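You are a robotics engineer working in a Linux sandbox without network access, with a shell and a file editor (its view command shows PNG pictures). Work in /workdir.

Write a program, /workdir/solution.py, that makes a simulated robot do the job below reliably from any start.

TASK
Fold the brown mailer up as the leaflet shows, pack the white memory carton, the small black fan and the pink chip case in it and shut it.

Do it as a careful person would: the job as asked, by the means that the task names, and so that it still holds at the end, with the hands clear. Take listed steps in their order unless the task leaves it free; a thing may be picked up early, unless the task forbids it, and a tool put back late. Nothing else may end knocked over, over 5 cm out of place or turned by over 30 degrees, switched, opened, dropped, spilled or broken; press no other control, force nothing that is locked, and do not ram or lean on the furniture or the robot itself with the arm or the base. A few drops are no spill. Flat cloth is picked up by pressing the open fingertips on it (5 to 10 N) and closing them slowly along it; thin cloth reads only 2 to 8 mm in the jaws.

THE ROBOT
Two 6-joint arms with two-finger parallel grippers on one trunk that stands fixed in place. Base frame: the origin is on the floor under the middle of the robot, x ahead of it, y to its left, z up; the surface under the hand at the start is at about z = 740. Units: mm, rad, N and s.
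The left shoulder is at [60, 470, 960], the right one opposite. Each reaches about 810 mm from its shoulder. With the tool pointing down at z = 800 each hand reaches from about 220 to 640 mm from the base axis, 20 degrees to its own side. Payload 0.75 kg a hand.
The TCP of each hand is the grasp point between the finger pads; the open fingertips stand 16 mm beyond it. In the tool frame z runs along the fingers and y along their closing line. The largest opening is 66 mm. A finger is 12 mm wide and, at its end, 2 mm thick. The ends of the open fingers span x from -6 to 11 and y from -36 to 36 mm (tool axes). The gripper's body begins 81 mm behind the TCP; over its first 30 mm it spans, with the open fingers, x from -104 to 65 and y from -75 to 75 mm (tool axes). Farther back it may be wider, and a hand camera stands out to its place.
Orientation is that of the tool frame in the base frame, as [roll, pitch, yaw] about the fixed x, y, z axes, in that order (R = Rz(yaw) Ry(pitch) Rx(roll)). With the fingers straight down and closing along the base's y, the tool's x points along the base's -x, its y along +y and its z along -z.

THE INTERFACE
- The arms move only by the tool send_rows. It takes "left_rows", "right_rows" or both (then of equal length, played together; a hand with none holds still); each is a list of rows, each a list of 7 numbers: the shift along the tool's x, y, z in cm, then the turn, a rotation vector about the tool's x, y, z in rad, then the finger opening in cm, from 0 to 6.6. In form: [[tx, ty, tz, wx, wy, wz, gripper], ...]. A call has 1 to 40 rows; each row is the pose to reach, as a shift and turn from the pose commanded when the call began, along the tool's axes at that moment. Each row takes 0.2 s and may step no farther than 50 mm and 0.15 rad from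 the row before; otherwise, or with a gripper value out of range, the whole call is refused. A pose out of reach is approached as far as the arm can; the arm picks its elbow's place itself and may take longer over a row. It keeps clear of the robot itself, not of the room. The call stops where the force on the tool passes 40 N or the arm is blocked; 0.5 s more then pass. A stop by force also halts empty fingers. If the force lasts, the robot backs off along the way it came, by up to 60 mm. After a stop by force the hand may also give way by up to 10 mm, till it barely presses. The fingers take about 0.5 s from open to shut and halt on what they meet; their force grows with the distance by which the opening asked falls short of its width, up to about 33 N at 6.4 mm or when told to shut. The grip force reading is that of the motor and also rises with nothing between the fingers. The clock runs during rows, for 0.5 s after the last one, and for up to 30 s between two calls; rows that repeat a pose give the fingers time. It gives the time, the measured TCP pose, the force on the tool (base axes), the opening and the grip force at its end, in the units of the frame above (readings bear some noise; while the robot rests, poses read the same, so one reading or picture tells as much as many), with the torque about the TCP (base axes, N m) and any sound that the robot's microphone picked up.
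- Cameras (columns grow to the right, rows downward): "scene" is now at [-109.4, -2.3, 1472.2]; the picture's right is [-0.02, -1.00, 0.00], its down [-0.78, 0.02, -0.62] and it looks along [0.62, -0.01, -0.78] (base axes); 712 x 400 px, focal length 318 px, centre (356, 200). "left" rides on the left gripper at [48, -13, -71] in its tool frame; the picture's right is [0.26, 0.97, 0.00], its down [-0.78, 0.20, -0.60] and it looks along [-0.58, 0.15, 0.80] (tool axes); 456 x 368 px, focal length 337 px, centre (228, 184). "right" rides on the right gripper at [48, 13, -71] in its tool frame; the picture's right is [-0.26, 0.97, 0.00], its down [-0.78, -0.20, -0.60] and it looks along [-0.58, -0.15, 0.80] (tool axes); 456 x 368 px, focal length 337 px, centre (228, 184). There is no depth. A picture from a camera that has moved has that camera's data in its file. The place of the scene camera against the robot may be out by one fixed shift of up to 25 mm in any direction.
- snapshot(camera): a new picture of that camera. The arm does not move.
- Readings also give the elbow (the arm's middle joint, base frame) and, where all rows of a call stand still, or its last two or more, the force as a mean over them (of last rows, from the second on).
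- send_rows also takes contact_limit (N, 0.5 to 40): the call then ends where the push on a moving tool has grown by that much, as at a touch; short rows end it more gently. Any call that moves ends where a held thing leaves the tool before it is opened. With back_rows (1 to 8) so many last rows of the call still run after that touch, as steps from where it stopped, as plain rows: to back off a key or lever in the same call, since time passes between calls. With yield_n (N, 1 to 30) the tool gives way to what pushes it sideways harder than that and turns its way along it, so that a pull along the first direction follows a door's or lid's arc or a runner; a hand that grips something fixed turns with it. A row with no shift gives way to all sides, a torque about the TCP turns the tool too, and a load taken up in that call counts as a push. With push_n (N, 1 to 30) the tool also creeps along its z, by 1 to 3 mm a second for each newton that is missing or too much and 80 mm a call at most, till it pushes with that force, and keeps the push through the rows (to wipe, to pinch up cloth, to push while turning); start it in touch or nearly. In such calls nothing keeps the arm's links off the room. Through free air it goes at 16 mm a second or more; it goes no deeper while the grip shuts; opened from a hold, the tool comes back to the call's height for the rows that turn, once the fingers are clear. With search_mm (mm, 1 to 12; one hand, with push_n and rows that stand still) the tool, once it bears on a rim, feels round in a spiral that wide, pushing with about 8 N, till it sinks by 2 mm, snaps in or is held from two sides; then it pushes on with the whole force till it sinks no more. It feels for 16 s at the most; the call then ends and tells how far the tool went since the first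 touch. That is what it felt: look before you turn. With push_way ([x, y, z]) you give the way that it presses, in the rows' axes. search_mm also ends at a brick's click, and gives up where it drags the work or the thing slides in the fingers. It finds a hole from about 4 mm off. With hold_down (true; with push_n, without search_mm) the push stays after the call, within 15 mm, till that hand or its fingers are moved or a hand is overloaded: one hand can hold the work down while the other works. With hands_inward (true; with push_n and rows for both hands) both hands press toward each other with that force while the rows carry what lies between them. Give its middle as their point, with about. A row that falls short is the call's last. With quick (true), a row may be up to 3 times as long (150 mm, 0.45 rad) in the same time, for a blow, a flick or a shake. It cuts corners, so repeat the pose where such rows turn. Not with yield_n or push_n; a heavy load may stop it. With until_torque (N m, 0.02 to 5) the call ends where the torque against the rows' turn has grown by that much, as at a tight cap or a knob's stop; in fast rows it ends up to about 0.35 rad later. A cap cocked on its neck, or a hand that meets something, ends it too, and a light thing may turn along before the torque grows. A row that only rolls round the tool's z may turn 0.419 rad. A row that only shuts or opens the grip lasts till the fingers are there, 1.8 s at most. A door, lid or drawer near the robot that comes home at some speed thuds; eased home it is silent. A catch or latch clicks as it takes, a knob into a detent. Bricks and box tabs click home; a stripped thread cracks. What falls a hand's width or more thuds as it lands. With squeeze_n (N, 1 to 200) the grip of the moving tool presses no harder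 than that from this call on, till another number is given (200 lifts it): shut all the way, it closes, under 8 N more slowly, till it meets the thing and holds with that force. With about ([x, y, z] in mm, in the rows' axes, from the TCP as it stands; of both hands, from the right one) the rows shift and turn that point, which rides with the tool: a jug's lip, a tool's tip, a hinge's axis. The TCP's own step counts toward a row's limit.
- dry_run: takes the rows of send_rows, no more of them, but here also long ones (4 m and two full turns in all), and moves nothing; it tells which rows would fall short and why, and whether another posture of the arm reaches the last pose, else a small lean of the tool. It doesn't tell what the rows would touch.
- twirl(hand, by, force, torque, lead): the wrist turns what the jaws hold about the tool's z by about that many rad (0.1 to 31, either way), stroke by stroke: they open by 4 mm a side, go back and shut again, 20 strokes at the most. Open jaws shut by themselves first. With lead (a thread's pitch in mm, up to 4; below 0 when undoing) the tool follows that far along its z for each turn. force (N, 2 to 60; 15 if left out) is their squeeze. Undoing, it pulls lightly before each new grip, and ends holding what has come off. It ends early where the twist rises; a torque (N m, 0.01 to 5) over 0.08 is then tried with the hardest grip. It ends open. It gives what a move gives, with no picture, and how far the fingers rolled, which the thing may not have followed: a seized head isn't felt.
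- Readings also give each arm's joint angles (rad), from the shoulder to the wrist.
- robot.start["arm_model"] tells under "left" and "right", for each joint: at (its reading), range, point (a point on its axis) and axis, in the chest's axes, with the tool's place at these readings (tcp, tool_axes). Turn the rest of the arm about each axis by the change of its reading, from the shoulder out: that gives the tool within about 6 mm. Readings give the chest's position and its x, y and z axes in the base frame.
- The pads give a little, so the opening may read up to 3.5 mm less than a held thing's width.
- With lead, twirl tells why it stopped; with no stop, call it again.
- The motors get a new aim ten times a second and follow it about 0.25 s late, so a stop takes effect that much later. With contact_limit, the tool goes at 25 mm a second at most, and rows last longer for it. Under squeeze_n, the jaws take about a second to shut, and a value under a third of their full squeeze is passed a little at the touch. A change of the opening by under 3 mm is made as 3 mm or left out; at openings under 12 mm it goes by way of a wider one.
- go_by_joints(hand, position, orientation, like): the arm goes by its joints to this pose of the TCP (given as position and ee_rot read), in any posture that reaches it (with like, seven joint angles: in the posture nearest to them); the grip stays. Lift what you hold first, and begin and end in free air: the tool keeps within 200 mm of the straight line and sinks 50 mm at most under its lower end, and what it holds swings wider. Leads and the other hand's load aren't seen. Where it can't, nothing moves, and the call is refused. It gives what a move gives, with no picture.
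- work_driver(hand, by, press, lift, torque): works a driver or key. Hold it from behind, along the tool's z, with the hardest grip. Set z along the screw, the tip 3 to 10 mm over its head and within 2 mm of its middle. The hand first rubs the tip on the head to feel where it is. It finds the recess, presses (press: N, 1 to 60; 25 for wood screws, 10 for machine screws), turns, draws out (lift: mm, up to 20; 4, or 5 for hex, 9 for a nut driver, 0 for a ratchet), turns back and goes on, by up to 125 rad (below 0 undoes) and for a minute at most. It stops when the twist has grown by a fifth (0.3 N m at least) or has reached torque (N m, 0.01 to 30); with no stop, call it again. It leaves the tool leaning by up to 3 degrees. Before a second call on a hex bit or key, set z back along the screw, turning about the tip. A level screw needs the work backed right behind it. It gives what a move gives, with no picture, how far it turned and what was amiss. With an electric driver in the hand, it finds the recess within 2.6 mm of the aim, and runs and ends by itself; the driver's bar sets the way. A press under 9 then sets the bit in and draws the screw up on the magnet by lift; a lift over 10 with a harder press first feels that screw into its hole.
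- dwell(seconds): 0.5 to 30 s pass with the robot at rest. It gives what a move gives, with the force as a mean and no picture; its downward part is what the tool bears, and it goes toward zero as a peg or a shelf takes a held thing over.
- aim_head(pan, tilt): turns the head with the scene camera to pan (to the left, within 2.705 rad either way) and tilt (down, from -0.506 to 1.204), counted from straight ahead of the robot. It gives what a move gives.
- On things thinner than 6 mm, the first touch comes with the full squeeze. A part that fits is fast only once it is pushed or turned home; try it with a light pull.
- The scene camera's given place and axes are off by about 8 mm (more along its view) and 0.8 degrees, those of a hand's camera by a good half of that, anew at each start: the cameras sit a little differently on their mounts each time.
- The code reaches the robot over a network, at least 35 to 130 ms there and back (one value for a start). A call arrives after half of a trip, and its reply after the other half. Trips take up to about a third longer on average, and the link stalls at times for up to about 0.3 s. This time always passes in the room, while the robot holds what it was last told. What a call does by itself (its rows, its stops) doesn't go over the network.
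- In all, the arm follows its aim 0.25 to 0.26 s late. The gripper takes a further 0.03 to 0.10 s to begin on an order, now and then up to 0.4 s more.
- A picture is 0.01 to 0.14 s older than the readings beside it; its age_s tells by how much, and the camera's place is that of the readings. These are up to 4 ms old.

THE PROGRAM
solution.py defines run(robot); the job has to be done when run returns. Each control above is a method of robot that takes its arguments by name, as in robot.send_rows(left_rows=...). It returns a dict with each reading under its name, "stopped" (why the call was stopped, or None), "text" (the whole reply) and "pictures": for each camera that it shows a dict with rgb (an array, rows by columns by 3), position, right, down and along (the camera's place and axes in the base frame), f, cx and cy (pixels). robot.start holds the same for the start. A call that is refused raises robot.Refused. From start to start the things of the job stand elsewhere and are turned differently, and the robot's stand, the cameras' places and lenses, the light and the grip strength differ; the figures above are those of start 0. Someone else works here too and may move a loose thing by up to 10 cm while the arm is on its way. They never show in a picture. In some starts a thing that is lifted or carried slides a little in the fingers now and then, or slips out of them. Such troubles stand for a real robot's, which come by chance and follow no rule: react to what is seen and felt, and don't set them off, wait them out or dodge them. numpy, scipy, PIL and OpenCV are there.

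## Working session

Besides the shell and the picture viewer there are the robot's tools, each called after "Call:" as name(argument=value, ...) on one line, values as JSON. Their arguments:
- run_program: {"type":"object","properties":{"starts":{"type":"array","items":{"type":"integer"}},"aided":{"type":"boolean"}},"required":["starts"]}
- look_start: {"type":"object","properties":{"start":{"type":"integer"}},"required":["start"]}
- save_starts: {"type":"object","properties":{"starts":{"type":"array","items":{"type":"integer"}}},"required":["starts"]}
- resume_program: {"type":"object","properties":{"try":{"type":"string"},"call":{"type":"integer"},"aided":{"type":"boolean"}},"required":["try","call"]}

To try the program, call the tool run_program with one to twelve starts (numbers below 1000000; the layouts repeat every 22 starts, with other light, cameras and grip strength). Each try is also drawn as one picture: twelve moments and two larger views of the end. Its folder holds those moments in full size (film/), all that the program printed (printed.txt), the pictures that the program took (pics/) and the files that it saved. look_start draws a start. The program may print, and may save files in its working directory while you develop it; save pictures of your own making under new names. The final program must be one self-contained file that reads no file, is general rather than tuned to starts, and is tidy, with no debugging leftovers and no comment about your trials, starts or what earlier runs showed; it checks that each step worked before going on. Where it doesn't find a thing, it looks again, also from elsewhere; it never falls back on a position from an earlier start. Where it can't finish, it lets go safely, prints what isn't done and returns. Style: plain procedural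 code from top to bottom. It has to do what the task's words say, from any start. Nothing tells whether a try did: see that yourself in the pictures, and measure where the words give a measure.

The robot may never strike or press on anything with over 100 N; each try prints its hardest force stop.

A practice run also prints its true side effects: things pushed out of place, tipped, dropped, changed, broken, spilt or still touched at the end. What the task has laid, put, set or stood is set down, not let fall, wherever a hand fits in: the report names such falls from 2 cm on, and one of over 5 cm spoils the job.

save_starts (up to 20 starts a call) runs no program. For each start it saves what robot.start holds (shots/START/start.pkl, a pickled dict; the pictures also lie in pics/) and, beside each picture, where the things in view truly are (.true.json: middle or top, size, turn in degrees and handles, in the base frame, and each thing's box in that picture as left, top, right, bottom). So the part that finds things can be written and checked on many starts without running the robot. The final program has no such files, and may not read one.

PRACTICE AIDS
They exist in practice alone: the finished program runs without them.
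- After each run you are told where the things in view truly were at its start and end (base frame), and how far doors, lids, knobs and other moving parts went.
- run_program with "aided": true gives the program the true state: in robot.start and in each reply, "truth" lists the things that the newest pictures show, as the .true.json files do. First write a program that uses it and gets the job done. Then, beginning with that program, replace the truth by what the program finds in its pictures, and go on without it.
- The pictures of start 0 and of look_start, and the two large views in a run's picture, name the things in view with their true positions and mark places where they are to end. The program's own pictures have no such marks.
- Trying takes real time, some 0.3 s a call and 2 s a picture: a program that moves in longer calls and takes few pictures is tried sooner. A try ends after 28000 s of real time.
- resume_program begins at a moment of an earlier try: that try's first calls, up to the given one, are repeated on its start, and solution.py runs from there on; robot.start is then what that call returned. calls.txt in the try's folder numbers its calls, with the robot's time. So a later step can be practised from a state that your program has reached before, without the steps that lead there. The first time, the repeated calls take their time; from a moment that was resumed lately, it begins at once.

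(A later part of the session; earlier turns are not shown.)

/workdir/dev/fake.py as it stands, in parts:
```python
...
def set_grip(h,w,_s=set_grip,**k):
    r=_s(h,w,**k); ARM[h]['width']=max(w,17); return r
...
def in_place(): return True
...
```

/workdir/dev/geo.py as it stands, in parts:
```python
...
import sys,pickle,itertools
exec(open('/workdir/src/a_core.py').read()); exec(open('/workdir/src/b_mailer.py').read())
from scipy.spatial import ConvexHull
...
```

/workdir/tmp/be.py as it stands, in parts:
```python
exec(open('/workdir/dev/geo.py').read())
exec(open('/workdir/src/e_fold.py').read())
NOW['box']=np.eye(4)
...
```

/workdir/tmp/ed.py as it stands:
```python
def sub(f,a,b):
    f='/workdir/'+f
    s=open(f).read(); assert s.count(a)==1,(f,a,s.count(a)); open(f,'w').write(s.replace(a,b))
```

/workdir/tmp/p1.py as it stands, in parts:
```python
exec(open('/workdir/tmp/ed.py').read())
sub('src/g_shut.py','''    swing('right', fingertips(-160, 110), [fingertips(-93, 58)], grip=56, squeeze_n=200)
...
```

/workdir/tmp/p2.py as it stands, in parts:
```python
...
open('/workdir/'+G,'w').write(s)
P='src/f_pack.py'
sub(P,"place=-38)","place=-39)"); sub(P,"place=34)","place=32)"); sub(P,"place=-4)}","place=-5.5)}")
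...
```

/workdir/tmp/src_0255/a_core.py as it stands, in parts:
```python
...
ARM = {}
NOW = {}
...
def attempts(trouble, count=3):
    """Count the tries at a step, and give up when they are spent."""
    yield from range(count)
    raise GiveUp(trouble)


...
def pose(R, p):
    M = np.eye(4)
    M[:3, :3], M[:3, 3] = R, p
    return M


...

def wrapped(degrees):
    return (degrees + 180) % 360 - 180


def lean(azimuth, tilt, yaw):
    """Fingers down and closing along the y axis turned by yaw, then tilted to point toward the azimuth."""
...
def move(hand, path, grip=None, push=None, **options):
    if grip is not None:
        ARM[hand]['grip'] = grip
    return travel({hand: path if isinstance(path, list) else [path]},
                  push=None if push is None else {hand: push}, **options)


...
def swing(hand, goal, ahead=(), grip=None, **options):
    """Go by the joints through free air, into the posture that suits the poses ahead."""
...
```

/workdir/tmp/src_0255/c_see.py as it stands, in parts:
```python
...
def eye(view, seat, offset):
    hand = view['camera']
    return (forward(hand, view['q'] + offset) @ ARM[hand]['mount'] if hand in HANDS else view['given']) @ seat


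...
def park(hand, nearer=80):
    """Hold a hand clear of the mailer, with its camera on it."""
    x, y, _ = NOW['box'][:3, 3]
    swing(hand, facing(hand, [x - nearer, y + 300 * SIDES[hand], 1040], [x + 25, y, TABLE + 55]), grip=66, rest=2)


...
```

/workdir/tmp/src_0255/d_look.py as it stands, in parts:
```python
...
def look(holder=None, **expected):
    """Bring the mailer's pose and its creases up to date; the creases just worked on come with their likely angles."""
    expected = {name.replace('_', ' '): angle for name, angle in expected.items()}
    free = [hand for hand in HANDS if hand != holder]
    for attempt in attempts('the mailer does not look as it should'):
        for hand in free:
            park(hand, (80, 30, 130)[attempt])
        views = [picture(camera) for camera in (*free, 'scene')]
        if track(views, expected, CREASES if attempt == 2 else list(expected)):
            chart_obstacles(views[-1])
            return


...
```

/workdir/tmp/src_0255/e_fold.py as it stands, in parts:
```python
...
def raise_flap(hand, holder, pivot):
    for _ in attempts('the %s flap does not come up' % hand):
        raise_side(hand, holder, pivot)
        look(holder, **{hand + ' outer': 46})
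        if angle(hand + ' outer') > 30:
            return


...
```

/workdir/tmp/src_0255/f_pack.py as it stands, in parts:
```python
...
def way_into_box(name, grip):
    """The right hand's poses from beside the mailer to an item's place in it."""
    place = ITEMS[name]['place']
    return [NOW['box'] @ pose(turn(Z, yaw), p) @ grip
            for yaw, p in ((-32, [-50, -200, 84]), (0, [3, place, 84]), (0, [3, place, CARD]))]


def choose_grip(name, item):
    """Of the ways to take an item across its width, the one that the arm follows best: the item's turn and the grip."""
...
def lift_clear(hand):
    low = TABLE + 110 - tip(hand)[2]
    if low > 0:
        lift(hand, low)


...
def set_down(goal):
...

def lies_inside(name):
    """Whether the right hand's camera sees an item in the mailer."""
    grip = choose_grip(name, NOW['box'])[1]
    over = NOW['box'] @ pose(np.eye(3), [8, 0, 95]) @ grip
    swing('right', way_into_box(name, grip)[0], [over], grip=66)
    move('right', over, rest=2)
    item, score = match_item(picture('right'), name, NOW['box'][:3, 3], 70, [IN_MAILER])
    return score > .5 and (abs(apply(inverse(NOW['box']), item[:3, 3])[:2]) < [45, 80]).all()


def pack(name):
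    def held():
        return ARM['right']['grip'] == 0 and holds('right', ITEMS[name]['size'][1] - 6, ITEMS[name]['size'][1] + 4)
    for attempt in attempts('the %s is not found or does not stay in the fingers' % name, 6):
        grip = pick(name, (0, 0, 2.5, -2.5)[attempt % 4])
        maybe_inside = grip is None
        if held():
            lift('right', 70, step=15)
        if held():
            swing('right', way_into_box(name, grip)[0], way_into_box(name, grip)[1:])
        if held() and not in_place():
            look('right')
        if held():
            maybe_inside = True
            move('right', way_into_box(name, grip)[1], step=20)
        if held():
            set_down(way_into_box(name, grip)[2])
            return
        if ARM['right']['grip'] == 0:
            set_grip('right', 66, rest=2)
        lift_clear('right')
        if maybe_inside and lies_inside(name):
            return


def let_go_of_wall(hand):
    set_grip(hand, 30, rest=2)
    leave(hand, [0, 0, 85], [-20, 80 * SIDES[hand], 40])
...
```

```bash
cd /workdir; cat tmp/ed.py; cat > tmp/e_final.py <<'E'
exec(open('tmp/ed.py').read())
sub('src/d_look.py', """attempts('the mailer does not look as it should'):
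        for hand in free:
            park(hand, (80, 30, 130)[attempt])""", """attempts('the mailer does not look as it should', 5):
        for hand in free:
            park(hand, (80, 30, 130, 80, 30)[attempt])""")
sub('src/d_look.py', "CREASES if attempt == 2 else", "CREASES if attempt >= 2 else")
sub('src/f_pack.py', '''def lies_inside(name):
    """Whether the right hand's camera sees an item in the mailer."""
    grip = choose_grip(name, NOW['box'])[1]
    over = NOW['box'] @ pose(np.eye(3), [8, 0, 95]) @ grip
    swing('right', way_into_box(name, grip)[0], [over], grip=66)
    move('right', over, rest=2)
    item, score''', '''def peer_inside(name):
    grip = choose_grip(name, NOW['box'])[1]
    over = NOW['box'] @ pose(np.eye(3), [8, 0, 95]) @ grip
    swing('right', way_into_box(name, grip)[0], [over], grip=66)
    move('right', over, rest=2)


def lies_inside(name):
    """Whether the right hand's camera, which is over the mailer, sees an item in it."""
    item, score''')
sub('src/f_pack.py', '''            set_down(way_into_box(name, grip)[2])
            return
        if ARM['right']['grip'] == 0:
            set_grip('right', 66, rest=2)
        lift_clear('right')
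        if maybe_inside and lies_inside(name):
            return
''', '''            set_down(way_into_box(name, grip)[2])
            if lies_inside(name):
                return
        if ARM['right']['grip'] == 0:
            set_grip('right', 66, rest=2)
        lift_clear('right')
        if maybe_inside:
            peer_inside(name)
            if lies_inside(name):
                return
''')
sub('src/e_fold.py', "attempts('the %s flap does not come up' % hand):", "attempts('the %s flap does not come up' % hand, 4):")
E
python3 tmp/e_final.py; diff -r src tmp/src_0255; cat dev/fakeall.sh; cat dev/fake.py | head -70
```

```text
def sub(f,a,b):
    f='/workdir/'+f
    s=open(f).read(); assert s.count(a)==1,(f,a,s.count(a)); open(f,'w').write(s.replace(a,b))
diff -r src/d_look.py tmp/src_0255/d_look.py
115c115
<     for attempt in attempts('the mailer does not look as it should', 5):
---
>     for attempt in attempts('the mailer does not look as it should'):
117c117
<             park(hand, (80, 30, 130, 80, 30)[attempt])
---
>             park(hand, (80, 30, 130)[attempt])
119c119
<         if track(views, expected, CREASES if attempt >= 2 else list(expected)):
---
>         if track(views, expected, CREASES if attempt == 2 else list(expected)):
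diff -r src/e_fold.py tmp/src_0255/e_fold.py
353c353
<     for _ in attempts('the %s flap does not come up' % hand, 4):
---
>     for _ in attempts('the %s flap does not come up' % hand):
diff -r src/f_pack.py tmp/src_0255/f_pack.py
160c160,161
< def peer_inside(name):
---
> def lies_inside(name):
>     """Whether the right hand's camera sees an item in the mailer."""
165,168d165
< 
< 
< def lies_inside(name):
<     """Whether the right hand's camera, which is over the mailer, sees an item in it."""
190,191c187
<             if lies_inside(name):
<                 return
---
>             return
195,198c191,192
<         if maybe_inside:
<             peer_inside(name)
<             if lies_inside(name):
<                 return
---
>         if maybe_inside and lies_inside(name):
>             return
cd /workdir; (python3 dev/fake.py $* 0 1 2 3 4 5 6 7 8 9 > tmp/f1.txt & python3 dev/fake.py $* 10 11 12 13 14 15 16 17 18 19 > tmp/f2.txt; wait); grep -hv '^  ' tmp/f1.txt tmp/f2.txt | sed "s/'//g;s/(396,160,-15),//;s/(368,160,-8),//;s/(415,140,-23),//;s/(402,130,-22),//;s/(355,92,0),//;s/(365,105,-5),//;s/(360,80,44),//;s/,(360,85,-5)//;s/,(408,100,0)//;s/(285,140,-3),//"; grep -h '^  ' tmp/f1.txt tmp/f2.txt | tr -d "(,'" | awk '{j=4; while(j<NF && $j !~ /^-?[0-9q]/) j++; k=$1; for(i=2;i<j;i++) k=k" "$i; n[k]++; if(n[k]<8) v[k]=v[k]" "$j} END{for(k in n) print k,n[k]":",v[k]}' | sort | cut -c1-170
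# offline: play the choreography on a perfect robot; report reach, clearance
import sys,glob,json,time
exec(open('/workdir/dev/geo.py').read())
_track=track
for f in sorted(glob.glob('/workdir/src/[c-g]_*.py')): exec(open(f).read())
FULL='-f' in sys.argv
def caller():
    f=sys._getframe(2); n=[]
    while f and f.f_code.co_name!='<module>':
        if f.f_code.co_name not in('travel','move','place','lift','leave','send'): n.append(f.f_code.co_name)
        f=f.f_back
    return n
def lead(*a): return np.zeros(6)
SEEN={}
def note(k,v,txt):
    if k not in SEEN or v<SEEN[k][0]: SEEN[k]=(v,txt)
def send(commands,**o):
    c=caller(); where='<'.join(c[:3]); n=max(map(len,commands.values())); NOW['t']+=.2*n+.6
    for h,P in commands.items():
        arm=ARM[h]; q=arm['q']; g='left' if h=='right' else 'right'; lo,hi=arm['range'].T
        for i,M in enumerate(P):
            q0=q; q,m=solve(h,M,q)
            if np.abs(q-q0).max()>.35: note((where,h,'jump'),-np.abs(q-q0).max(),'%.2f q5 %.2f'%(np.abs(q-q0).max(),q[4]))
            mg=np.minimum(q-lo,hi-q)
            if c[0]!='swing' and abs(q[4])<.17: note((where,h,'wrist'),abs(q[4]),round(abs(q[4]),2))
            if mg.min()<.035: note((where,h,'limit'),mg.min(),'q%d'%(mg.argmin()+1))
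            if i%2 and i<len(P)-1: continue
            w=round(arm['grip']/10)*10; r,z=vs_room(h,M,w)
            if r<15: note((where,h,'plate'),r,r)
            if z<30: note((where,h,'table'),z,z)
            if np.linalg.norm(M[:3,3]-tool(g)[:3,3])<330 and FULL:
                a,b=(M,w),(tool(g),round(ARM[g]['grip']/10)*10); hh=vs_hand(*a,*b) if h=='left' else vs_hand(*b,*a)
                if hh[0]<18: note((where,h,'hand'),hh[0],hh)
            if FULL and (c[0]=='swing' or 'let_go' in c[0] or c[0] in('pack','pick','lift_clear','make_room','take_wall')) and M[2,3]<1100:
                for d,k,p in vs_box(h,inverse(NOW['box'])@M,w,NOW['angles'],15 if c[0]=='swing' else 4): note((where,h,p),d,(d,k))
        if np.abs(q-arm['aim']).max()>.1 and len(P)>3: note((where,h,'branch'),-1,(q-arm['aim']).round(2))
        arm.update(q=arm['aim'].copy(),command=P[-1],width=arm['grip'])
    return True
def travel(paths,step=25.,push=None,rest=1,_t=travel,**o):
    r=_t(paths,step,push,rest,**o)
    for h,P in paths.items():
        q=ARM[h]['aim']
        for M in P[-1:]:
            m=np.linalg.norm(apply(M,TIP)-apply(aimed(h),TIP))
            if m>2: note(('<'.join(caller()[:3]),h,'miss'),-m,round(m))
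    return r
def anchor(h): pass
def roll_side(h,_r=roll_side): _r(h); NOW['clicks']=2
def wait(s): NOW['t']+=s
def holds(h,*a): return ARM[h]['grip']==0
def set_grip(h,w,_s=set_grip,**k):
    r=_s(h,w,**k); ARM[h]['width']=max(w,17); return r
def unload(h): pass
RND=np.random.default_rng(int(time.time()))
def in_place(): return True
def do_job(): survey(); fold_walls(); fold_sides(); pack_all(); fold_wings(); shut()
def track(v,e,d): NOW['angles'].update(e); _t2(v,d); return True
def _t2(v,d):
    if '-r' in sys.argv and NOW.pop('shifted',0): NOW['box']=NOW['box']@pose(turn(Z,RND.choice([-3,3])),[*RND.choice([-6,6],2),0])
def spot(*a,_s=spot,**k): NOW['shifted']=1; return _s(*a,**k)
def drag(goal,*a,_d=drag): POSES.append((*goal[:2,3].round().astype(int).tolist(),round(heading(goal)))); _d(goal,*a)
def raise_back(_r=raise_back): _r(); NOW['box']=NOW['box']@pose(np.eye(3),[-24,0,0])
_pic=picture
def picture(c): return None
def near_edge(v,_n=near_edge):
    e=_n(_pic('scene')); POSES.append(int(e)); return e
def chart_obstacles(v,_c=chart_obstacles): pass
def calibrate(): stand_back()
def match_item(v,name,near,reach,*a):
    t=[t for t in TH if name in t['name']][0]; return pose(turn(Z,t['yaw']),[*t['centre'][:2],748]),1
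```

```bash
cd /workdir; cat src/*.py > solution.py; python3 -m pyflakes solution.py 2>&1 | head; python3 - <<'E'
import ast,re,builtins
s=open('/workdir/solution.py').read(); t=ast.parse(s)
top=[n.name for n in t.body if isinstance(n,(ast.FunctionDef,ast.ClassDef))]+[x.id for n in t.body if isinstance(n,ast.Assign) for tg in n.targets for x in ast.walk(tg) if isinstance(x,ast.Name)]
loads=[n.id for n in ast.walk(t) if isinstance(n,ast.Name) and isinstance(n.ctx,ast.Load)]
print('unused',[n for n in top if n not in loads]); print('dups',[n for n in set(top) if top.count(n)>1])
stores={n.id for n in ast.walk(t) if isinstance(n,ast.Name) and isinstance(n.ctx,ast.Store)}|{a.arg for a in ast.walk(t) if isinstance(a,ast.arg)}|{n.name for n in ast.walk(t) if isinstance(n,(ast.FunctionDef,ast.ClassDef))}
print('undefined',set(loads)-stores-set(dir(builtins)))
print(max(map(len,s.split('\n'))), len(s.split('\n')))
print([l.strip() for l in s.split('\n') if '#' in l])
E
bash dev/fakeall.sh 2>&1 | tail -45
```

```text
python3.13: No module named pyflakes
unused ['wrapped', 'run']
dups []
undefined {'cv2', 'map_coordinates', 'least_squares', 'suppress', 'Rotation', 're', 'np'}
140 1660
['# ---------------------------------------------------------------- poses', '# ---------------------------------------------------------------- kinematics', '# ---------------------------------------------------------------- moving', '# A stop leaves both arms commanded to rest where they are.', '# Open fingers hold nothing: they only lost touch with the card.', '# ---------------------------------------------------------------- the mailer', '# Its frame: origin under the middle of the base, u (x) toward the lid, v (y) to the left.', '# ----------------------------------------------------------------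 pictures', '# ---------------------------------------------------------------- finding the blank, and calibrating on it', '# ---------------------------------------------------------------- following the mailer', '# ---------------------------------------------------------------- room on the table', '# ---------------------------------------------------------------- handling the mailer', '# ---------------------------------------------------------------- the front and back walls', '# Tilted straight away from its shoulder, the wrist would lock: the hand then leans aside a little.', '# ---------------------------------------------------------------- the ears and the side walls', '# ---------------------------------------------------------------- packing', '# ---------------------------------------------------------------- the wings, the tuck and the lid', '# ---------------------------------------------------------------- the job']
9 t 689 [243,(290,180,-3),(396,224,-15),(368,224,-8),(415,172,-33),(402,194,-25),(345,116,0),(365,113,-5),(350,96,44),(m,13,0),(m,18,0),(m,13,0),(m,18,0),(m,13,0),(m,18,0),(m,13,0),(m,18,0),(m,13,0),(m,18,0),(m,13,0),(m,18,0)]
GIVEUP the memory carton is not found or does not stay in the fingers [pack_all, pack, attempts]
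10 t 775 [243,(290,140,-3),(405,140,-23),(m,13,0),(m,13,0),(m,13,0),(m,13,0),(m,13,0),(m,13,0),(m,13,0),(m,13,0),(m,13,0),(m,13,0),(m,13,0),(m,13,0)]
GIVEUP the memory carton is not found or does not stay in the fingers [pack_all, pack, attempts]
11 t 689 [240,(290,140,-3),(m,13,0),(m,13,0),(m,13,0),(m,13,0),(m,13,0),(m,13,0),(m,13,0),(m,13,0),(m,13,0),(m,13,0),(m,13,0),(m,13,0)]
GIVEUP the memory carton is not found or does not stay in the fingers [pack_all, pack, attempts]
12 t 695 [240,(270,76,-3),(386,104,-15),(405,84,-23),(392,114,-22),(m,13,0),(m,13,0),(m,13,0),(m,13,0),(m,13,0),(m,13,0),(m,13,0),(m,13,0),(m,13,0),(m,13,0),(m,13,0),(m,13,0)]
GIVEUP the memory carton is not found or does not stay in the fingers [pack_all, pack, attempts]
13 t 669 [243,(290,140,-3),(402,138,-22),(m,13,0),(m,13,0),(m,13,0),(m,13,0),(m,13,0),(m,13,0),(m,13,0),(m,13,0),(m,13,0),(m,13,0),(m,13,0),(m,13,0)]
GIVEUP the memory carton is not found or does not stay in the fingers [pack_all, pack, attempts]
14 t 778 [285,(305,156,-3),(415,160,-15),(m,13,0),(m,13,0),(m,13,0),(m,13,0),(m,13,0),(m,13,0),(m,13,0),(m,13,0),(m,13,0),(m,13,0),(m,13,0),(m,13,0)]
GIVEUP the memory carton is not found or does not stay in the fingers [pack_all, pack, attempts]
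15 t 778 [240,(290,140,-3),(m,13,0),(m,13,0),(m,13,0),(m,13,0),(m,13,0),(m,13,0),(m,13,0),(m,13,0),(m,13,0),(m,13,0),(m,13,0),(m,13,0)]
GIVEUP the memory carton is not found or does not stay in the fingers [pack_all, pack, attempts]
16 t 740 [243,(290,204,-3),(396,224,-15),(368,224,-8),(415,172,-33),(392,186,-25),(355,100,0),(360,96,44),(m,13,0),(m,18,0),(m,13,0),(m,18,0),(m,13,0),(m,18,0),(m,13,0),(m,18,0),(m,13,0),(m,18,0),(m,13,0),(m,18,0)]
GIVEUP the memory carton is not found or does not stay in the fingers [pack_all, pack, attempts]
17 t 753 [243,(290,140,-3),(m,13,0),(m,13,0),(m,13,0),(m,13,0),(m,13,0),(m,13,0),(m,13,0),(m,13,0),(m,13,0),(m,13,0),(m,13,0),(m,13,0)]
GIVEUP the memory carton is not found or does not stay in the fingers [pack_all, pack, attempts]
18 t 764 [246,(290,156,-3),(396,176,-15),(368,176,-8),(415,140,-28),(402,130,-25),(m,13,0),(m,13,0),(m,13,0),(m,13,0),(m,13,0),(m,13,0),(m,13,0),(m,13,0),(m,13,0),(m,13,0),(m,13,0),(m,13,0)]
GIVEUP the memory carton is not found or does not stay in the fingers [pack_all, pack, attempts]
19 t 799 [243,(290,116,-3),(396,184,-15),(415,100,-23),(402,114,-22),(m,13,0),(m,13,0),(m,13,0),(m,13,0),(m,13,0),(m,13,0),(m,13,0),(m,13,0),(m,13,0),(m,13,0),(m,13,0),(m,13,0)]
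crack_lid<take_lid<fold_walls right wrist 20:  0.16 0.15 0.16 0.15 0.15 0.15 0.15
crease_front<fold_walls<do_job right plate 2:  7 7
crease_front<fold_walls<do_job right table 2:  29 29
drag<drag<take_front left wrist 20:  0.01 0.01 0.01 0.01 0.01 0.01 0.01
drag<drag<take_lid right table 2:  28 19
drag<drag<take_lid right wrist 4:  0.11 0.08 0.08 0.15
fold_back_ear<fold_ears<fold_sides left table 20:  24 24 24 24 24 24 24
fold_back_ear<fold_ears<fold_sides right limit 1:  q4
fold_back_ear<fold_ears<fold_sides right table 20:  22 23 23 23 23 23 23
fold_back_ear<fold_ears<fold_sides right wrist 20:  0.02 0.02 0.02 0.02 0.02 0.02 0.02
fold_front_ear<fold_ears<fold_sides right plate 2:  14 13
press<hold_down<crack_lid right table 20:  19 22 22 22 22 22 22
press<hold_down<crack_lid right wrist 1:  0.07
press<hold_down<crease_front right plate 1:  14
press<hold_down<crease_front right table 2:  19 19
press<hold_down<drag left wrist 20:  0.03 0.01 0.01 0.01 0.01 0.01 0.01
press<hold_down<drag right table 2:  28 19
press<hold_down<raise_back right table 2:  19 19
press<hold_down<stand_lid_up right table 20:  25 25 25 25 25 25 25
press<hold_down<stand_lid_up right wrist 14:  0.17 0.17 0.17 0.17 0.17 0.17 0.17
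raise_back<raise_back<fold_walls right wrist 2:  0.17 0.17
stand_lid_up<take_lid<fold_walls right wrist 20:  0.17 0.09 0.09 0.09 0.09 0.09 0.09
take_front<fold_walls<do_job left jump 20:  0.48 0.48 0.48 0.48 0.48 0.48 0.48
take_front<fold_walls<do_job left plate 2:  13 14
```

```bash
cd /workdir; python3 - <<'E'
exec(open('tmp/ed.py').read())
sub('src/a_core.py','''def wrapped(degrees):
    return (degrees + 180) % 360 - 180


''','')
sub('dev/fake.py','def in_place(): return True','def in_place(): return True\ndef lies_inside(n): return True')
E
grep -n wrapped dev/fake.py dev/geo.py dev/h2.py src/*.py; bash dev/fakeall.sh 2>&1 | grep -E "^[0-9]+ t|GIVEUP|Error|Trace" | cut -c1-60; cat src/*.py > solution.py; python3 -c "
import importlib.util as u; s=u.spec_from_file_location('s','/workdir/solution.py'); m=u.module_from_spec(s); s.loader.exec_module(m); print(m.run)"; rm -rf __pycache__; cp -r src tmp/src_0400; cp solution.py tmp/solution_0400.py
```

```text
dev/fake.py:80:    m=[t for t in TH if t['name']=='brown mailer'][0]; NOW['box']=BOX(*m['centre'][:2],wrapped(m['yaw']+90)); NOW['t']=0; NOW['reply']=dict(text='click',left_force=[0,0,10])
Traceback (most recent call last):
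NameError: name 'wrapped' is not defined
Traceback (most recent call last):
NameError: name 'wrapped' is not defined
<function run at 0x7f7e86ceeac0>
```

```bash
cd /workdir; sed -i "s/wrapped(m\['yaw'\]+90)/(m['yaw']+270)%360-180/" dev/fake.py; bash dev/fakeall.sh 2>&1 | grep -E "^[0-9]+ t|GIVEUP|Error|Trace" | cut -c1-60; cmp solution.py <(cat src/*.py) && echo same
```

```text
0 t 756 [240,(290,180,-3),(396,184,-15),(368,184,-8),(415,18
1 t 748 [243,(290,140,-3),(m,13,0),(f,18,0),(c,13,0),(408,96
2 t 787 [276,(296,140,-3),(406,160,-15),(m,13,0),(f,18,0),(c
3 t 780 [240,(290,140,-3),(m,13,0),(f,18,0),(c,13,0),(408,96
4 t 784 [246,(290,140,-3),(m,13,0),(f,18,0),(c,13,0),(408,96
5 t 765 [243,(290,140,-3),(m,13,0),(f,18,0),(c,13,0),(408,96
6 t 791 [246,(290,140,-3),(m,13,0),(f,18,0),(c,13,0),(408,96
7 t 765 [240,(290,140,-3),(415,148,-23),(m,13,0),(f,18,0),(c
8 t 787 [240,(290,140,-3),(m,13,0),(f,18,0),(c,23,0),(408,96
9 t 746 [243,(290,180,-3),(396,224,-15),(368,224,-8),(415,17
10 t 788 [243,(290,140,-3),(405,140,-23),(m,13,0),(f,18,0),(
11 t 745 [240,(290,140,-3),(m,13,0),(f,18,0),(c,13,0),(408,9
12 t 773 [240,(270,76,-3),(386,104,-15),(405,84,-23),(392,11
13 t 724 [243,(290,140,-3),(402,138,-22),(m,13,0),(f,18,0),(
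14 t 787 [285,(305,156,-3),(415,160,-15),(m,13,0),(f,18,0),(
15 t 789 [240,(290,140,-3),(m,13,0),(f,18,0),(c,13,0),(408,9
16 t 768 [243,(290,204,-3),(396,224,-15),(368,224,-8),(415,1
17 t 773 [243,(290,140,-3),(m,13,0),(f,18,0),(c,13,0),(408,9
18 t 783 [246,(290,156,-3),(396,176,-15),(368,176,-8),(415,1
19 t 794 [243,(290,116,-3),(396,184,-15),(415,100,-23),(402,
same
```

Call:
run_program(starts=[64,65,66,67,68,69,70,71,72,73,74,75])

```text
start 64: the program ran to its end; ended at 249 s after 100 calls; force stops 0; side effects: none; picture: runs/084_start64/film.png
truly, at the start (base frame, mm): brown mailer middle [342.0, 222.0, 741.0], turned -106.0 degrees; white memory carton middle [512.0, -158.0, 756.0], turned 175.0 degrees; brown mailer inside top [346.0, 221.0, 743.0], turned -106.0 degrees; small black fan middle [519.0, -74.0, 756.0], turned 179.0 degrees; pink chip case middle [505.0, -240.0, 756.0], turned 170.0 degrees; brown mailer right inner wall middle [288.0, 31.0, 741.0], turned to 0.0 degrees (shut 90.0, open 0.0); brown mailer right wall top middle [298.0, 64.0, 741.0], turned to 0.0 degrees (shut 90.0, open 0.0); brown mailer right back ear middle [395.0, 82.0, 741.0], turned to 0.0 degrees (shut 90.0, open 0.0); brown mailer right outer wall middle [307.0, 97.0, 741.0], turned to -0.0 degrees (shut 90.0, open 0.0); order board middle [512.0, -158.0, 744.0], turned 175.0 degrees; brown mailer right lid wing middle [486.0, 68.0, 741.0], turned to 0.0 degrees (shut 90.0, open 0.0); brown mailer right front ear middle [224.0, 130.0, 741.0], turned to -0.0 degrees (shut 90.0, open 0.0); brown mailer front wall middle [255.0, 247.0, 741.0], turned to 0.0 degrees (shut 90.0, open 0.0); brown mailer back wall middle [429.0, 198.0,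 741.0], turned to -0.0 degrees (shut 90.0, open 0.0); brown mailer left outer wall middle [377.0, 348.0, 741.0], turned to -0.0 degrees (shut 90.0, open 0.0); brown mailer lid middle [515.0, 174.0, 741.0], turned to -0.0 degrees (shut 90.0, open 0.0)
truly, at the end (base frame, mm): brown mailer middle [342.0, 222.0, 741.0], turned -106.0 degrees; white memory carton middle [512.0, -158.0, 756.0], turned 175.0 degrees; brown mailer inside top [346.0, 221.0, 743.0], turned -106.0 degrees; small black fan middle [519.0, -74.0, 756.0], turned 179.0 degrees; pink chip case middle [505.0, -240.0, 756.0], turned 170.0 degrees; brown mailer left front ear middle [289.0, 363.0, 741.0], turned to -0.0 degrees (shut 90.0, open 0.0); brown mailer front wall middle [255.0, 247.0, 741.0], turned to 0.0 degrees (shut 90.0, open 0.0); brown mailer left outer wall middle [377.0, 348.0, 741.0], turned to -0.0 degrees (shut 90.0, open 0.0); brown mailer left wall top middle [386.0, 381.0, 741.0], turned to 0.0 degrees (shut 90.0, open 0.0); brown mailer left inner wall middle [396.0, 414.0, 741.0], turned to 0.0 degrees (shut 90.0, open 0.0); brown mailer left back ear middle [461.0, 315.0, 741.0], turned to 0.0 degrees (shut 90.0, open 0.0); brown mailer back wall middle [429.0, 198.0, 741.0], turned to -0.0 degrees (shut 90.0, open 0.0); brown mailer right front ear middle [224.0, 130.0, 741.0], turned to -0.0 degrees (shut 90.0, open 0.0); brown mailer right outer wall middle [307.0, 97.0, 741.0], turned to -0.0 degrees (shut 90.0, open 0.0); red thumb nut middle [578.0, -492.0, 850.0], turned -90.0 degrees; brown mailer left lid wing middle [545.0, 280.0, 741.0], turned to 0.0 degrees (shut 90.0, open 0.0)
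truly, parts that move: brown mailer right inner wall turns from 90 (shut) to 0 (open) degrees: 0 at the start, 0 to 0 on the way, 0 at the end; brown mailer right wall top turns from 90 (shut) to 0 (open) degrees: 0 at the start, 0 to 0 on the way, 0 at the end; brown mailer right back ear turns from 90 (shut) to 0 (open) degrees: 0 at the start, 0 to 0 on the way, 0 at the end; brown mailer right outer wall turns from 90 (shut) to 0 (open) degrees: -0 at the start, -0 to -0 on the way, -0 at the end; brown mailer right lid wing turns from 90 (shut) to 0 (open) degrees: 0 at the start, 0 to 0 on the way, 0 at the end; brown mailer right front ear turns from 90 (shut) to 0 (open) degrees: -0 at the start, -0 to -0 on the way, -0 at the end; brown mailer front wall turns from 90 (shut) to 0 (open) degrees: 0 at the start, 0 to 0 on the way, 0 at the end; brown mailer back wall turns from 90 (shut) to 0 (open) degrees: -0 at the start, -0 to -0 on the way, -0 at the end
Stopped: the pictures of the mailer do not agree. Not done: finding the mailer, folding the front and back walls, folding the side walls, packing, folding the wings, shutting the lid.

start 65: the program ran to its end; ended at 988 s after 451 calls; force stops 0; side effects: none; picture: runs/084_start65/film.png
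truly, at the start (base frame, mm): brown mailer middle [339.0, 232.0, 741.0], turned -84.0 degrees; white memory carton middle [374.0, -202.0, 756.0], turned -170.0 degrees; brown mailer inside top [343.0, 233.0, 743.0], turned -84.0 degrees; small black fan middle [359.0, -118.0, 756.0], turned -166.0 degrees; pink chip case middle [389.0, -283.0, 756.0], turned -175.0 degrees; order board middle [374.0, -202.0, 744.0], turned -170.0 degrees; brown mailer right inner wall middle [361.0, 34.0, 741.0], turned to 0.0 degrees (shut 90.0, open 0.0); brown mailer right outer wall middle [353.0, 103.0, 741.0], turned to -0.0 degrees (shut 90.0, open 0.0); brown mailer right wall top middle [357.0, 68.0, 741.0], turned to 0.0 degrees (shut 90.0, open 0.0); brown mailer right front ear middle [264.0, 102.0, 741.0], turned to -0.0 degrees (shut 90.0, open 0.0); brown mailer right back ear middle [441.0, 121.0, 741.0], turned to 0.0 degrees (shut 90.0, open 0.0); brown mailer front wall middle [250.0, 222.0, 741.0], turned to 0.0 degrees (shut 90.0, open 0.0); brown mailer back wall middle [429.0, 242.0, 741.0], turned to -0.0 degrees (shut 90.0, open 0.0); brown mailer right lid wing middle [530.0, 142.0, 741.0], turned to 0.0 degrees (shut 90.0, open 0.0); brown mailer lid middle [518.0, 252.0, 741.0], turned to -0.0 degrees (shut 90.0, open 0.0); brown mailer left front ear middle [237.0, 343.0, 741.0], turned to -0.0 degrees (shut 90.0, open 0.0)
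truly, at the end (base frame, mm): brown mailer left wall top middle [404.0, 205.0, 805.0], turned to 81.1 degrees (shut 90.0, open 0.0); brown mailer right wall top middle [409.0, 14.0, 805.0], turned to 81.6 degrees (shut 90.0, open 0.0); order board middle [374.0, -203.0, 744.0], turned -170.0 degrees; brown mailer left outer wall middle [404.0, 208.0, 773.0], turned to 89.6 degrees (shut 90.0, open 0.0); brown mailer left lid wing middle [405.0, 195.0, 780.0], turned to 94.1 degrees (shut 90.0, open 0.0); brown mailer left inner wall middle [404.0, 201.0, 775.0], turned to 98.2 degrees (shut 90.0, open 0.0); brown mailer right outer wall middle [409.0, 11.0, 773.0], turned to 89.6 degrees (shut 90.0, open 0.0); brown mailer right lid wing middle [409.0, 23.0, 779.0], turned to 90.8 degrees (shut 90.0, open 0.0); brown mailer right inner wall middle [408.0, 18.0, 775.0], turned to 97.7 degrees (shut 90.0, open 0.0); brown mailer lid middle [407.0, 109.0, 803.0], turned to 90.8 degrees (shut 90.0, open 0.0); brown mailer tuck flap middle [350.0, 108.0, 773.0], turned to 88.7 degrees (shut 90.0, open 0.0); brown mailer front wall middle [347.0, 108.0, 773.0], turned to 89.5 degrees (shut 90.0, open 0.0); brown mailer back wall middle [465.0, 111.0, 773.0], turned to 90.8 degrees (shut 90.0, open 0.0); blue t-shirt middle [702.0, 508.0, 784.0], its own corners (two of the hem, then the upper outer ends) [[608.0, 500.0, 743.0], [712.0, 526.0, 742.0], [621.0, 383.0, 752.0], [634.0, 567.0, 741.0]], the middle of its top edge [811.0, 476.0, 744.0], 12% lying open; red thumb nut middle [578.0, -492.0, 850.0], turned -90.0 degrees
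truly, parts that move: brown mailer right inner wall turns from 90 (shut) to 0 (open) degrees: 0 at the start, -0.4 to 111.7 on the way, 97.7 at the end; brown mailer right outer wall turns from 90 (shut) to 0 (open) degrees: -0 at the start, -1.7 to 90.4 on the way, 89.6 at the end; brown mailer right wall top turns from 90 (shut) to 0 (open) degrees: 0 at the start, -0.3 to 98.7 on the way, 81.6 at the end; brown mailer right front ear turns from 90 (shut) to 0 (open) degrees: -0 at the start, -0 to 161.2 on the way, 90.4 at the end; brown mailer right back ear turns from 90 (shut) to 0 (open) degrees: 0 at the start, -78.8 to 151.9 on the way, 89.5 at the end; brown mailer front wall turns from 90 (shut) to 0 (open) degrees: 0 at the start, 0 to 100.3 on the way, 89.5 at the end; brown mailer back wall turns from 90 (shut) to 0 (open) degrees: -0 at the start, -0.1 to 162.5 on the way, 90.8 at the end; brown mailer right lid wing turns from 90 (shut) to 0 (open) degrees: 0 at the start, -9.9 to 152.5 on the way, 90.8 at the end
The mailer is folded, packed and shut.

start 66: the program ran to its end; ended at 787 s after 337 calls; force stops 4, the hardest at 54 N; side effects: none; picture: runs/084_start66/film.png
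truly, at the start (base frame, mm): brown mailer middle [340.0, 214.0, 741.0], turned -112.0 degrees; white memory carton middle [369.0, -131.0, 756.0], turned -86.0 degrees; brown mailer inside top [343.0, 213.0, 743.0], turned -112.0 degrees; small black fan middle [285.0, -137.0, 756.0], turned -82.0 degrees; pink chip case middle [451.0, -126.0, 756.0], turned -91.0 degrees; brown mailer left back ear middle [468.0, 293.0, 741.0], turned to 0.0 degrees (shut 90.0, open 0.0); brown mailer left wall top middle [402.0, 367.0, 741.0], turned to 0.0 degrees (shut 90.0, open 0.0); brown mailer left inner wall middle [415.0, 399.0, 741.0], turned to 0.0 degrees (shut 90.0, open 0.0); brown mailer left outer wall middle [389.0, 335.0, 741.0], turned to -0.0 degrees (shut 90.0, open 0.0); brown mailer left lid wing middle [548.0, 248.0, 741.0], turned to 0.0 degrees (shut 90.0, open 0.0); brown mailer back wall middle [424.0, 180.0, 741.0], turned to -0.0 degrees (shut 90.0, open 0.0); brown mailer left front ear middle [303.0, 360.0, 741.0], turned to -0.0 degrees (shut 90.0, open 0.0); brown mailer lid middle [506.0, 147.0, 741.0], turned to -0.0 degrees (shut 90.0, open 0.0); blue t-shirt middle [652.0, 508.0, 784.0], its own corners (two of the hem, then the upper outer ends) [[558.0, 500.0, 743.0], [662.0, 526.0, 742.0], [571.0, 383.0, 752.0], [584.0, 567.0, 741.0]], the middle of its top edge [761.0, 476.0, 744.0], 12% lying open; brown mailer front wall middle [256.0, 248.0, 741.0], turned to 0.0 degrees (shut 90.0, open 0.0); brown mailer tuck flap middle [585.0, 114.0, 741.0], turned to -0.0 degrees (shut 90.0, open 0.0)
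truly, at the end (base frame, mm): brown mailer middle [370.0, 100.0, 741.0], turned -96.0 degrees; white memory carton middle [369.0, -132.0, 756.0], turned -86.0 degrees; brown mailer inside top [374.0, 99.0, 743.0], turned -96.0 degrees; small black fan middle [285.0, -137.0, 756.0], turned -82.0 degrees; pink chip case middle [451.0, -126.0, 756.0], turned -91.0 degrees; brown mailer left inner wall middle [385.0, 253.0, 794.0], turned to 19.4 degrees (shut 90.0, open 0.0); brown mailer left lid wing middle [455.0, 202.0, 861.0], turned to -1.2 degrees (shut 90.0, open 0.0); brown mailer left wall top middle [386.0, 259.0, 761.0], turned to 67.9 degrees (shut 90.0, open 0.0); brown mailer left front ear middle [347.0, 198.0, 772.0], turned to 89.4 degrees (shut 90.0, open 0.0); brown mailer left outer wall middle [383.0, 228.0, 749.0], turned to 14.6 degrees (shut 90.0, open 0.0); brown mailer left back ear middle [412.0, 192.0, 772.0], turned to 88.6 degrees (shut 90.0, open 0.0); red thumb nut middle [528.0, -492.0, 850.0], turned -90.0 degrees; brown mailer tuck flap middle [466.0, 90.0, 942.0], turned to -0.9 degrees (shut 90.0, open 0.0); brown mailer front wall middle [311.0, 106.0, 773.0], turned to 90.0 degrees (shut 90.0, open 0.0); brown mailer lid middle [443.0, 93.0, 860.0], turned to -15.2 degrees (shut 90.0, open 0.0); spacer sleeve middle [528.0, -492.0, 825.0], turned -90.0 degrees
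truly, parts that move: brown mailer left back ear turns from 90 (shut) to 0 (open) degrees: 0 at the start, -75.1 to 161.8 on the way, 88.6 at the end; brown mailer left wall top turns from 90 (shut) to 0 (open) degrees: 0 at the start, -0.2 to 124.4 on the way, 67.9 at the end; brown mailer left inner wall turns from 90 (shut) to 0 (open) degrees: 0 at the start, -5.9 to 110.7 on the way, 19.4 at the end; brown mailer left outer wall turns from 90 (shut) to 0 (open) degrees: -0 at the start, -0 to 90.6 on the way, 14.6 at the end; brown mailer left lid wing turns from 90 (shut) to 0 (open) degrees: 0 at the start, -2.3 to 6.4 on the way, -1.2 at the end; brown mailer back wall turns from 90 (shut) to 0 (open) degrees: -0 at the start, -0 to 161.4 on the way, 90.3 at the end; brown mailer left front ear turns from 90 (shut) to 0 (open) degrees: -0 at the start, -0.8 to 165.7 on the way, 89.4 at the end; brown mailer lid turns from 90 (shut) to 0 (open) degrees: -0 at the start, -54.8 to 89.7 on the way, -15.2 at the end
Stopped: the left wall does not lock. Not done: folding the side walls, packing, folding the wings, shutting the lid.

start 67: the program ran to its end; ended at 1010 s after 493 calls; force stops 0; side effects: none; picture: runs/084_start67/film.png
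truly, at the start (base frame, mm): brown mailer middle [334.0, 189.0, 741.0], turned -62.0 degrees; white memory carton middle [521.0, -195.0, 756.0], turned 10.0 degrees; brown mailer inside top [337.0, 191.0, 743.0], turned -62.0 degrees; small black fan middle [535.0, -279.0, 756.0], turned 14.0 degrees; pink chip case middle [507.0, -114.0, 756.0], turned 5.0 degrees; order board middle [521.0, -195.0, 744.0], turned 10.0 degrees; brown mailer right outer wall middle [395.0, 74.0, 741.0], turned to -0.0 degrees (shut 90.0, open 0.0); brown mailer right front ear middle [312.0, 40.0, 741.0], turned to -0.0 degrees (shut 90.0, open 0.0); brown mailer front wall middle [254.0, 147.0, 741.0], turned to 0.0 degrees (shut 90.0, open 0.0); brown mailer right wall top middle [411.0, 43.0, 741.0], turned to 0.0 degrees (shut 90.0, open 0.0); brown mailer right inner wall middle [427.0, 13.0, 741.0], turned to 0.0 degrees (shut 90.0, open 0.0); brown mailer right back ear middle [469.0, 124.0, 741.0], turned to 0.0 degrees (shut 90.0, open 0.0); brown mailer back wall middle [414.0, 231.0, 741.0], turned to -0.0 degrees (shut 90.0, open 0.0); brown mailer left front ear middle [198.0, 254.0, 741.0], turned to -0.0 degrees (shut 90.0, open 0.0); brown mailer left outer wall middle [273.0, 304.0, 741.0], turned to -0.0 degrees (shut 90.0, open 0.0); brown mailer right lid wing middle [545.0, 176.0, 741.0], turned to 0.0 degrees (shut 90.0, open 0.0)
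truly, at the end (base frame, mm): brown mailer left wall top middle [402.0, 199.0, 805.0], turned to 82.0 degrees (shut 90.0, open 0.0); brown mailer right wall top middle [404.0, 9.0, 805.0], turned to 81.7 degrees (shut 90.0, open 0.0); brown mailer left outer wall middle [401.0, 202.0, 773.0], turned to 89.6 degrees (shut 90.0, open 0.0); brown mailer left lid wing middle [403.0, 189.0, 779.0], turned to 93.3 degrees (shut 90.0, open 0.0); brown mailer left inner wall middle [402.0, 195.0, 774.0], turned to 97.2 degrees (shut 90.0, open 0.0); brown mailer right outer wall middle [404.0, 5.0, 773.0], turned to 89.6 degrees (shut 90.0, open 0.0); brown mailer right lid wing middle [405.0, 17.0, 779.0], turned to 90.7 degrees (shut 90.0, open 0.0); brown mailer right inner wall middle [404.0, 12.0, 774.0], turned to 97.6 degrees (shut 90.0, open 0.0); brown mailer lid middle [404.0, 104.0, 802.0], turned to 91.5 degrees (shut 90.0, open 0.0); order board middle [521.0, -195.0, 744.0], turned 10.0 degrees; brown mailer front wall middle [344.0, 103.0, 773.0], turned to 89.7 degrees (shut 90.0, open 0.0); brown mailer tuck flap middle [347.0, 103.0, 772.0], turned to 88.1 degrees (shut 90.0, open 0.0); brown mailer back wall middle [461.0, 105.0, 773.0], turned to 90.8 degrees (shut 90.0, open 0.0); blue t-shirt middle [702.0, 458.0, 784.0], its own corners (two of the hem, then the upper outer ends) [[608.0, 450.0, 743.0], [712.0, 476.0, 742.0], [621.0, 333.0, 752.0], [634.0, 517.0, 741.0]], the middle of its top edge [811.0, 426.0, 744.0], 12% lying open
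truly, parts that move: brown mailer right outer wall turns from 90 (shut) to 0 (open) degrees: -0 at the start, -1.8 to 90.5 on the way, 89.6 at the end; brown mailer right front ear turns from 90 (shut) to 0 (open) degrees: -0 at the start, -0.9 to 161.5 on the way, 89.7 at the end; brown mailer front wall turns from 90 (shut) to 0 (open) degrees: 0 at the start, 0 to 97.2 on the way, 89.7 at the end; brown mailer right wall top turns from 90 (shut) to 0 (open) degrees: 0 at the start, -0.2 to 98.8 on the way, 81.7 at the end; brown mailer right inner wall turns from 90 (shut) to 0 (open) degrees: 0 at the start, -0.1 to 110.3 on the way, 97.6 at the end; brown mailer right back ear turns from 90 (shut) to 0 (open) degrees: 0 at the start, -41.7 to 152.5 on the way, 90 at the end; brown mailer back wall turns from 90 (shut) to 0 (open) degrees: -0 at the start, -0 to 161.3 on the way, 90.8 at the end; brown mailer left front ear turns from 90 (shut) to 0 (open) degrees: -0 at the start, -0.8 to 168.5 on the way, 89.5 at the end
The mailer is folded, packed and shut.

start 68: the program ran to its end; ended at 1030 s after 476 calls; force stops 1, the hardest at 40 N; side effects: none; picture: runs/084_start68/film.png
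truly, at the start (base frame, mm): brown mailer middle [384.0, 177.0, 741.0], turned -74.0 degrees; white memory carton middle [478.0, -255.0, 756.0], turned 60.0 degrees; brown mailer inside top [387.0, 178.0, 743.0], turned -74.0 degrees; small black fan middle [551.0, -298.0, 756.0], turned 64.0 degrees; pink chip case middle [407.0, -214.0, 756.0], turned 55.0 degrees; order board middle [478.0, -255.0, 744.0], turned 60.0 degrees; brown mailer front wall middle [297.0, 153.0, 741.0], turned to 0.0 degrees (shut 90.0, open 0.0); brown mailer right front ear middle [330.0, 36.0, 741.0], turned to -0.0 degrees (shut 90.0, open 0.0); brown mailer right outer wall middle [419.0, 52.0, 741.0], turned to -0.0 degrees (shut 90.0, open 0.0); brown mailer right wall top middle [428.0, 18.0, 741.0], turned to 0.0 degrees (shut 90.0, open 0.0); brown mailer right inner wall middle [437.0, -15.0, 741.0], turned to 0.0 degrees (shut 90.0, open 0.0); brown mailer back wall middle [471.0, 201.0, 741.0], turned to -0.0 degrees (shut 90.0, open 0.0); brown mailer right back ear middle [502.0, 84.0, 741.0], turned to 0.0 degrees (shut 90.0, open 0.0); brown mailer left front ear middle [265.0, 270.0, 741.0], turned to -0.0 degrees (shut 90.0, open 0.0); brown mailer left outer wall middle [349.0, 302.0, 741.0], turned to -0.0 degrees (shut 90.0, open 0.0); brown mailer left wall top middle [339.0, 336.0, 741.0], turned to 0.0 degrees (shut 90.0, open 0.0)
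truly, at the end (base frame, mm): brown mailer left wall top middle [404.0, 194.0, 805.0], turned to 82.4 degrees (shut 90.0, open 0.0); brown mailer right wall top middle [405.0, 3.0, 805.0], turned to 81.0 degrees (shut 90.0, open 0.0); brown mailer left outer wall middle [404.0, 197.0, 773.0], turned to 89.6 degrees (shut 90.0, open 0.0); brown mailer left inner wall middle [404.0, 190.0, 774.0], turned to 96.9 degrees (shut 90.0, open 0.0); brown mailer left lid wing middle [405.0, 183.0, 779.0], turned to 95.0 degrees (shut 90.0, open 0.0); brown mailer right outer wall middle [405.0, 0.0, 773.0], turned to 89.6 degrees (shut 90.0, open 0.0); brown mailer right inner wall middle [405.0, 7.0, 775.0], turned to 98.2 degrees (shut 90.0, open 0.0); brown mailer right lid wing middle [405.0, 13.0, 779.0], turned to 94.6 degrees (shut 90.0, open 0.0); order board middle [478.0, -255.0, 744.0], turned 60.0 degrees; brown mailer lid middle [405.0, 99.0, 802.0], turned to 91.5 degrees (shut 90.0, open 0.0); brown mailer front wall middle [345.0, 98.0, 773.0], turned to 89.5 degrees (shut 90.0, open 0.0); brown mailer tuck flap middle [348.0, 98.0, 772.0], turned to 88.1 degrees (shut 90.0, open 0.0); brown mailer back wall middle [463.0, 99.0, 773.0], turned to 90.8 degrees (shut 90.0, open 0.0)
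truly, parts that move: brown mailer front wall turns from 90 (shut) to 0 (open) degrees: 0 at the start, 0 to 97.3 on the way, 89.5 at the end; brown mailer right front ear turns from 90 (shut) to 0 (open) degrees: -0 at the start, -0 to 160.6 on the way, 89.7 at the end; brown mailer right outer wall turns from 90 (shut) to 0 (open) degrees: -0 at the start, -1.8 to 90.5 on the way, 89.6 at the end; brown mailer right wall top turns from 90 (shut) to 0 (open) degrees: 0 at the start, -0.1 to 99.2 on the way, 81 at the end; brown mailer right inner wall turns from 90 (shut) to 0 (open) degrees: 0 at the start, 0 to 110.3 on the way, 98.2 at the end; brown mailer back wall turns from 90 (shut) to 0 (open) degrees: -0 at the start, -0 to 162.7 on the way, 90.8 at the end; brown mailer right back ear turns from 90 (shut) to 0 (open) degrees: 0 at the start, -78.8 to 155.1 on the way, 89.5 at the end; brown mailer left front ear turns from 90 (shut) to 0 (open) degrees: -0 at the start, -1.2 to 165.3 on the way, 89.5 at the end
The mailer is folded, packed and shut.

start 69: the program ran to its end; ended at 1088 s after 526 calls; force stops 1, the hardest at 41 N; side effects: none; picture: runs/084_start69/film.png
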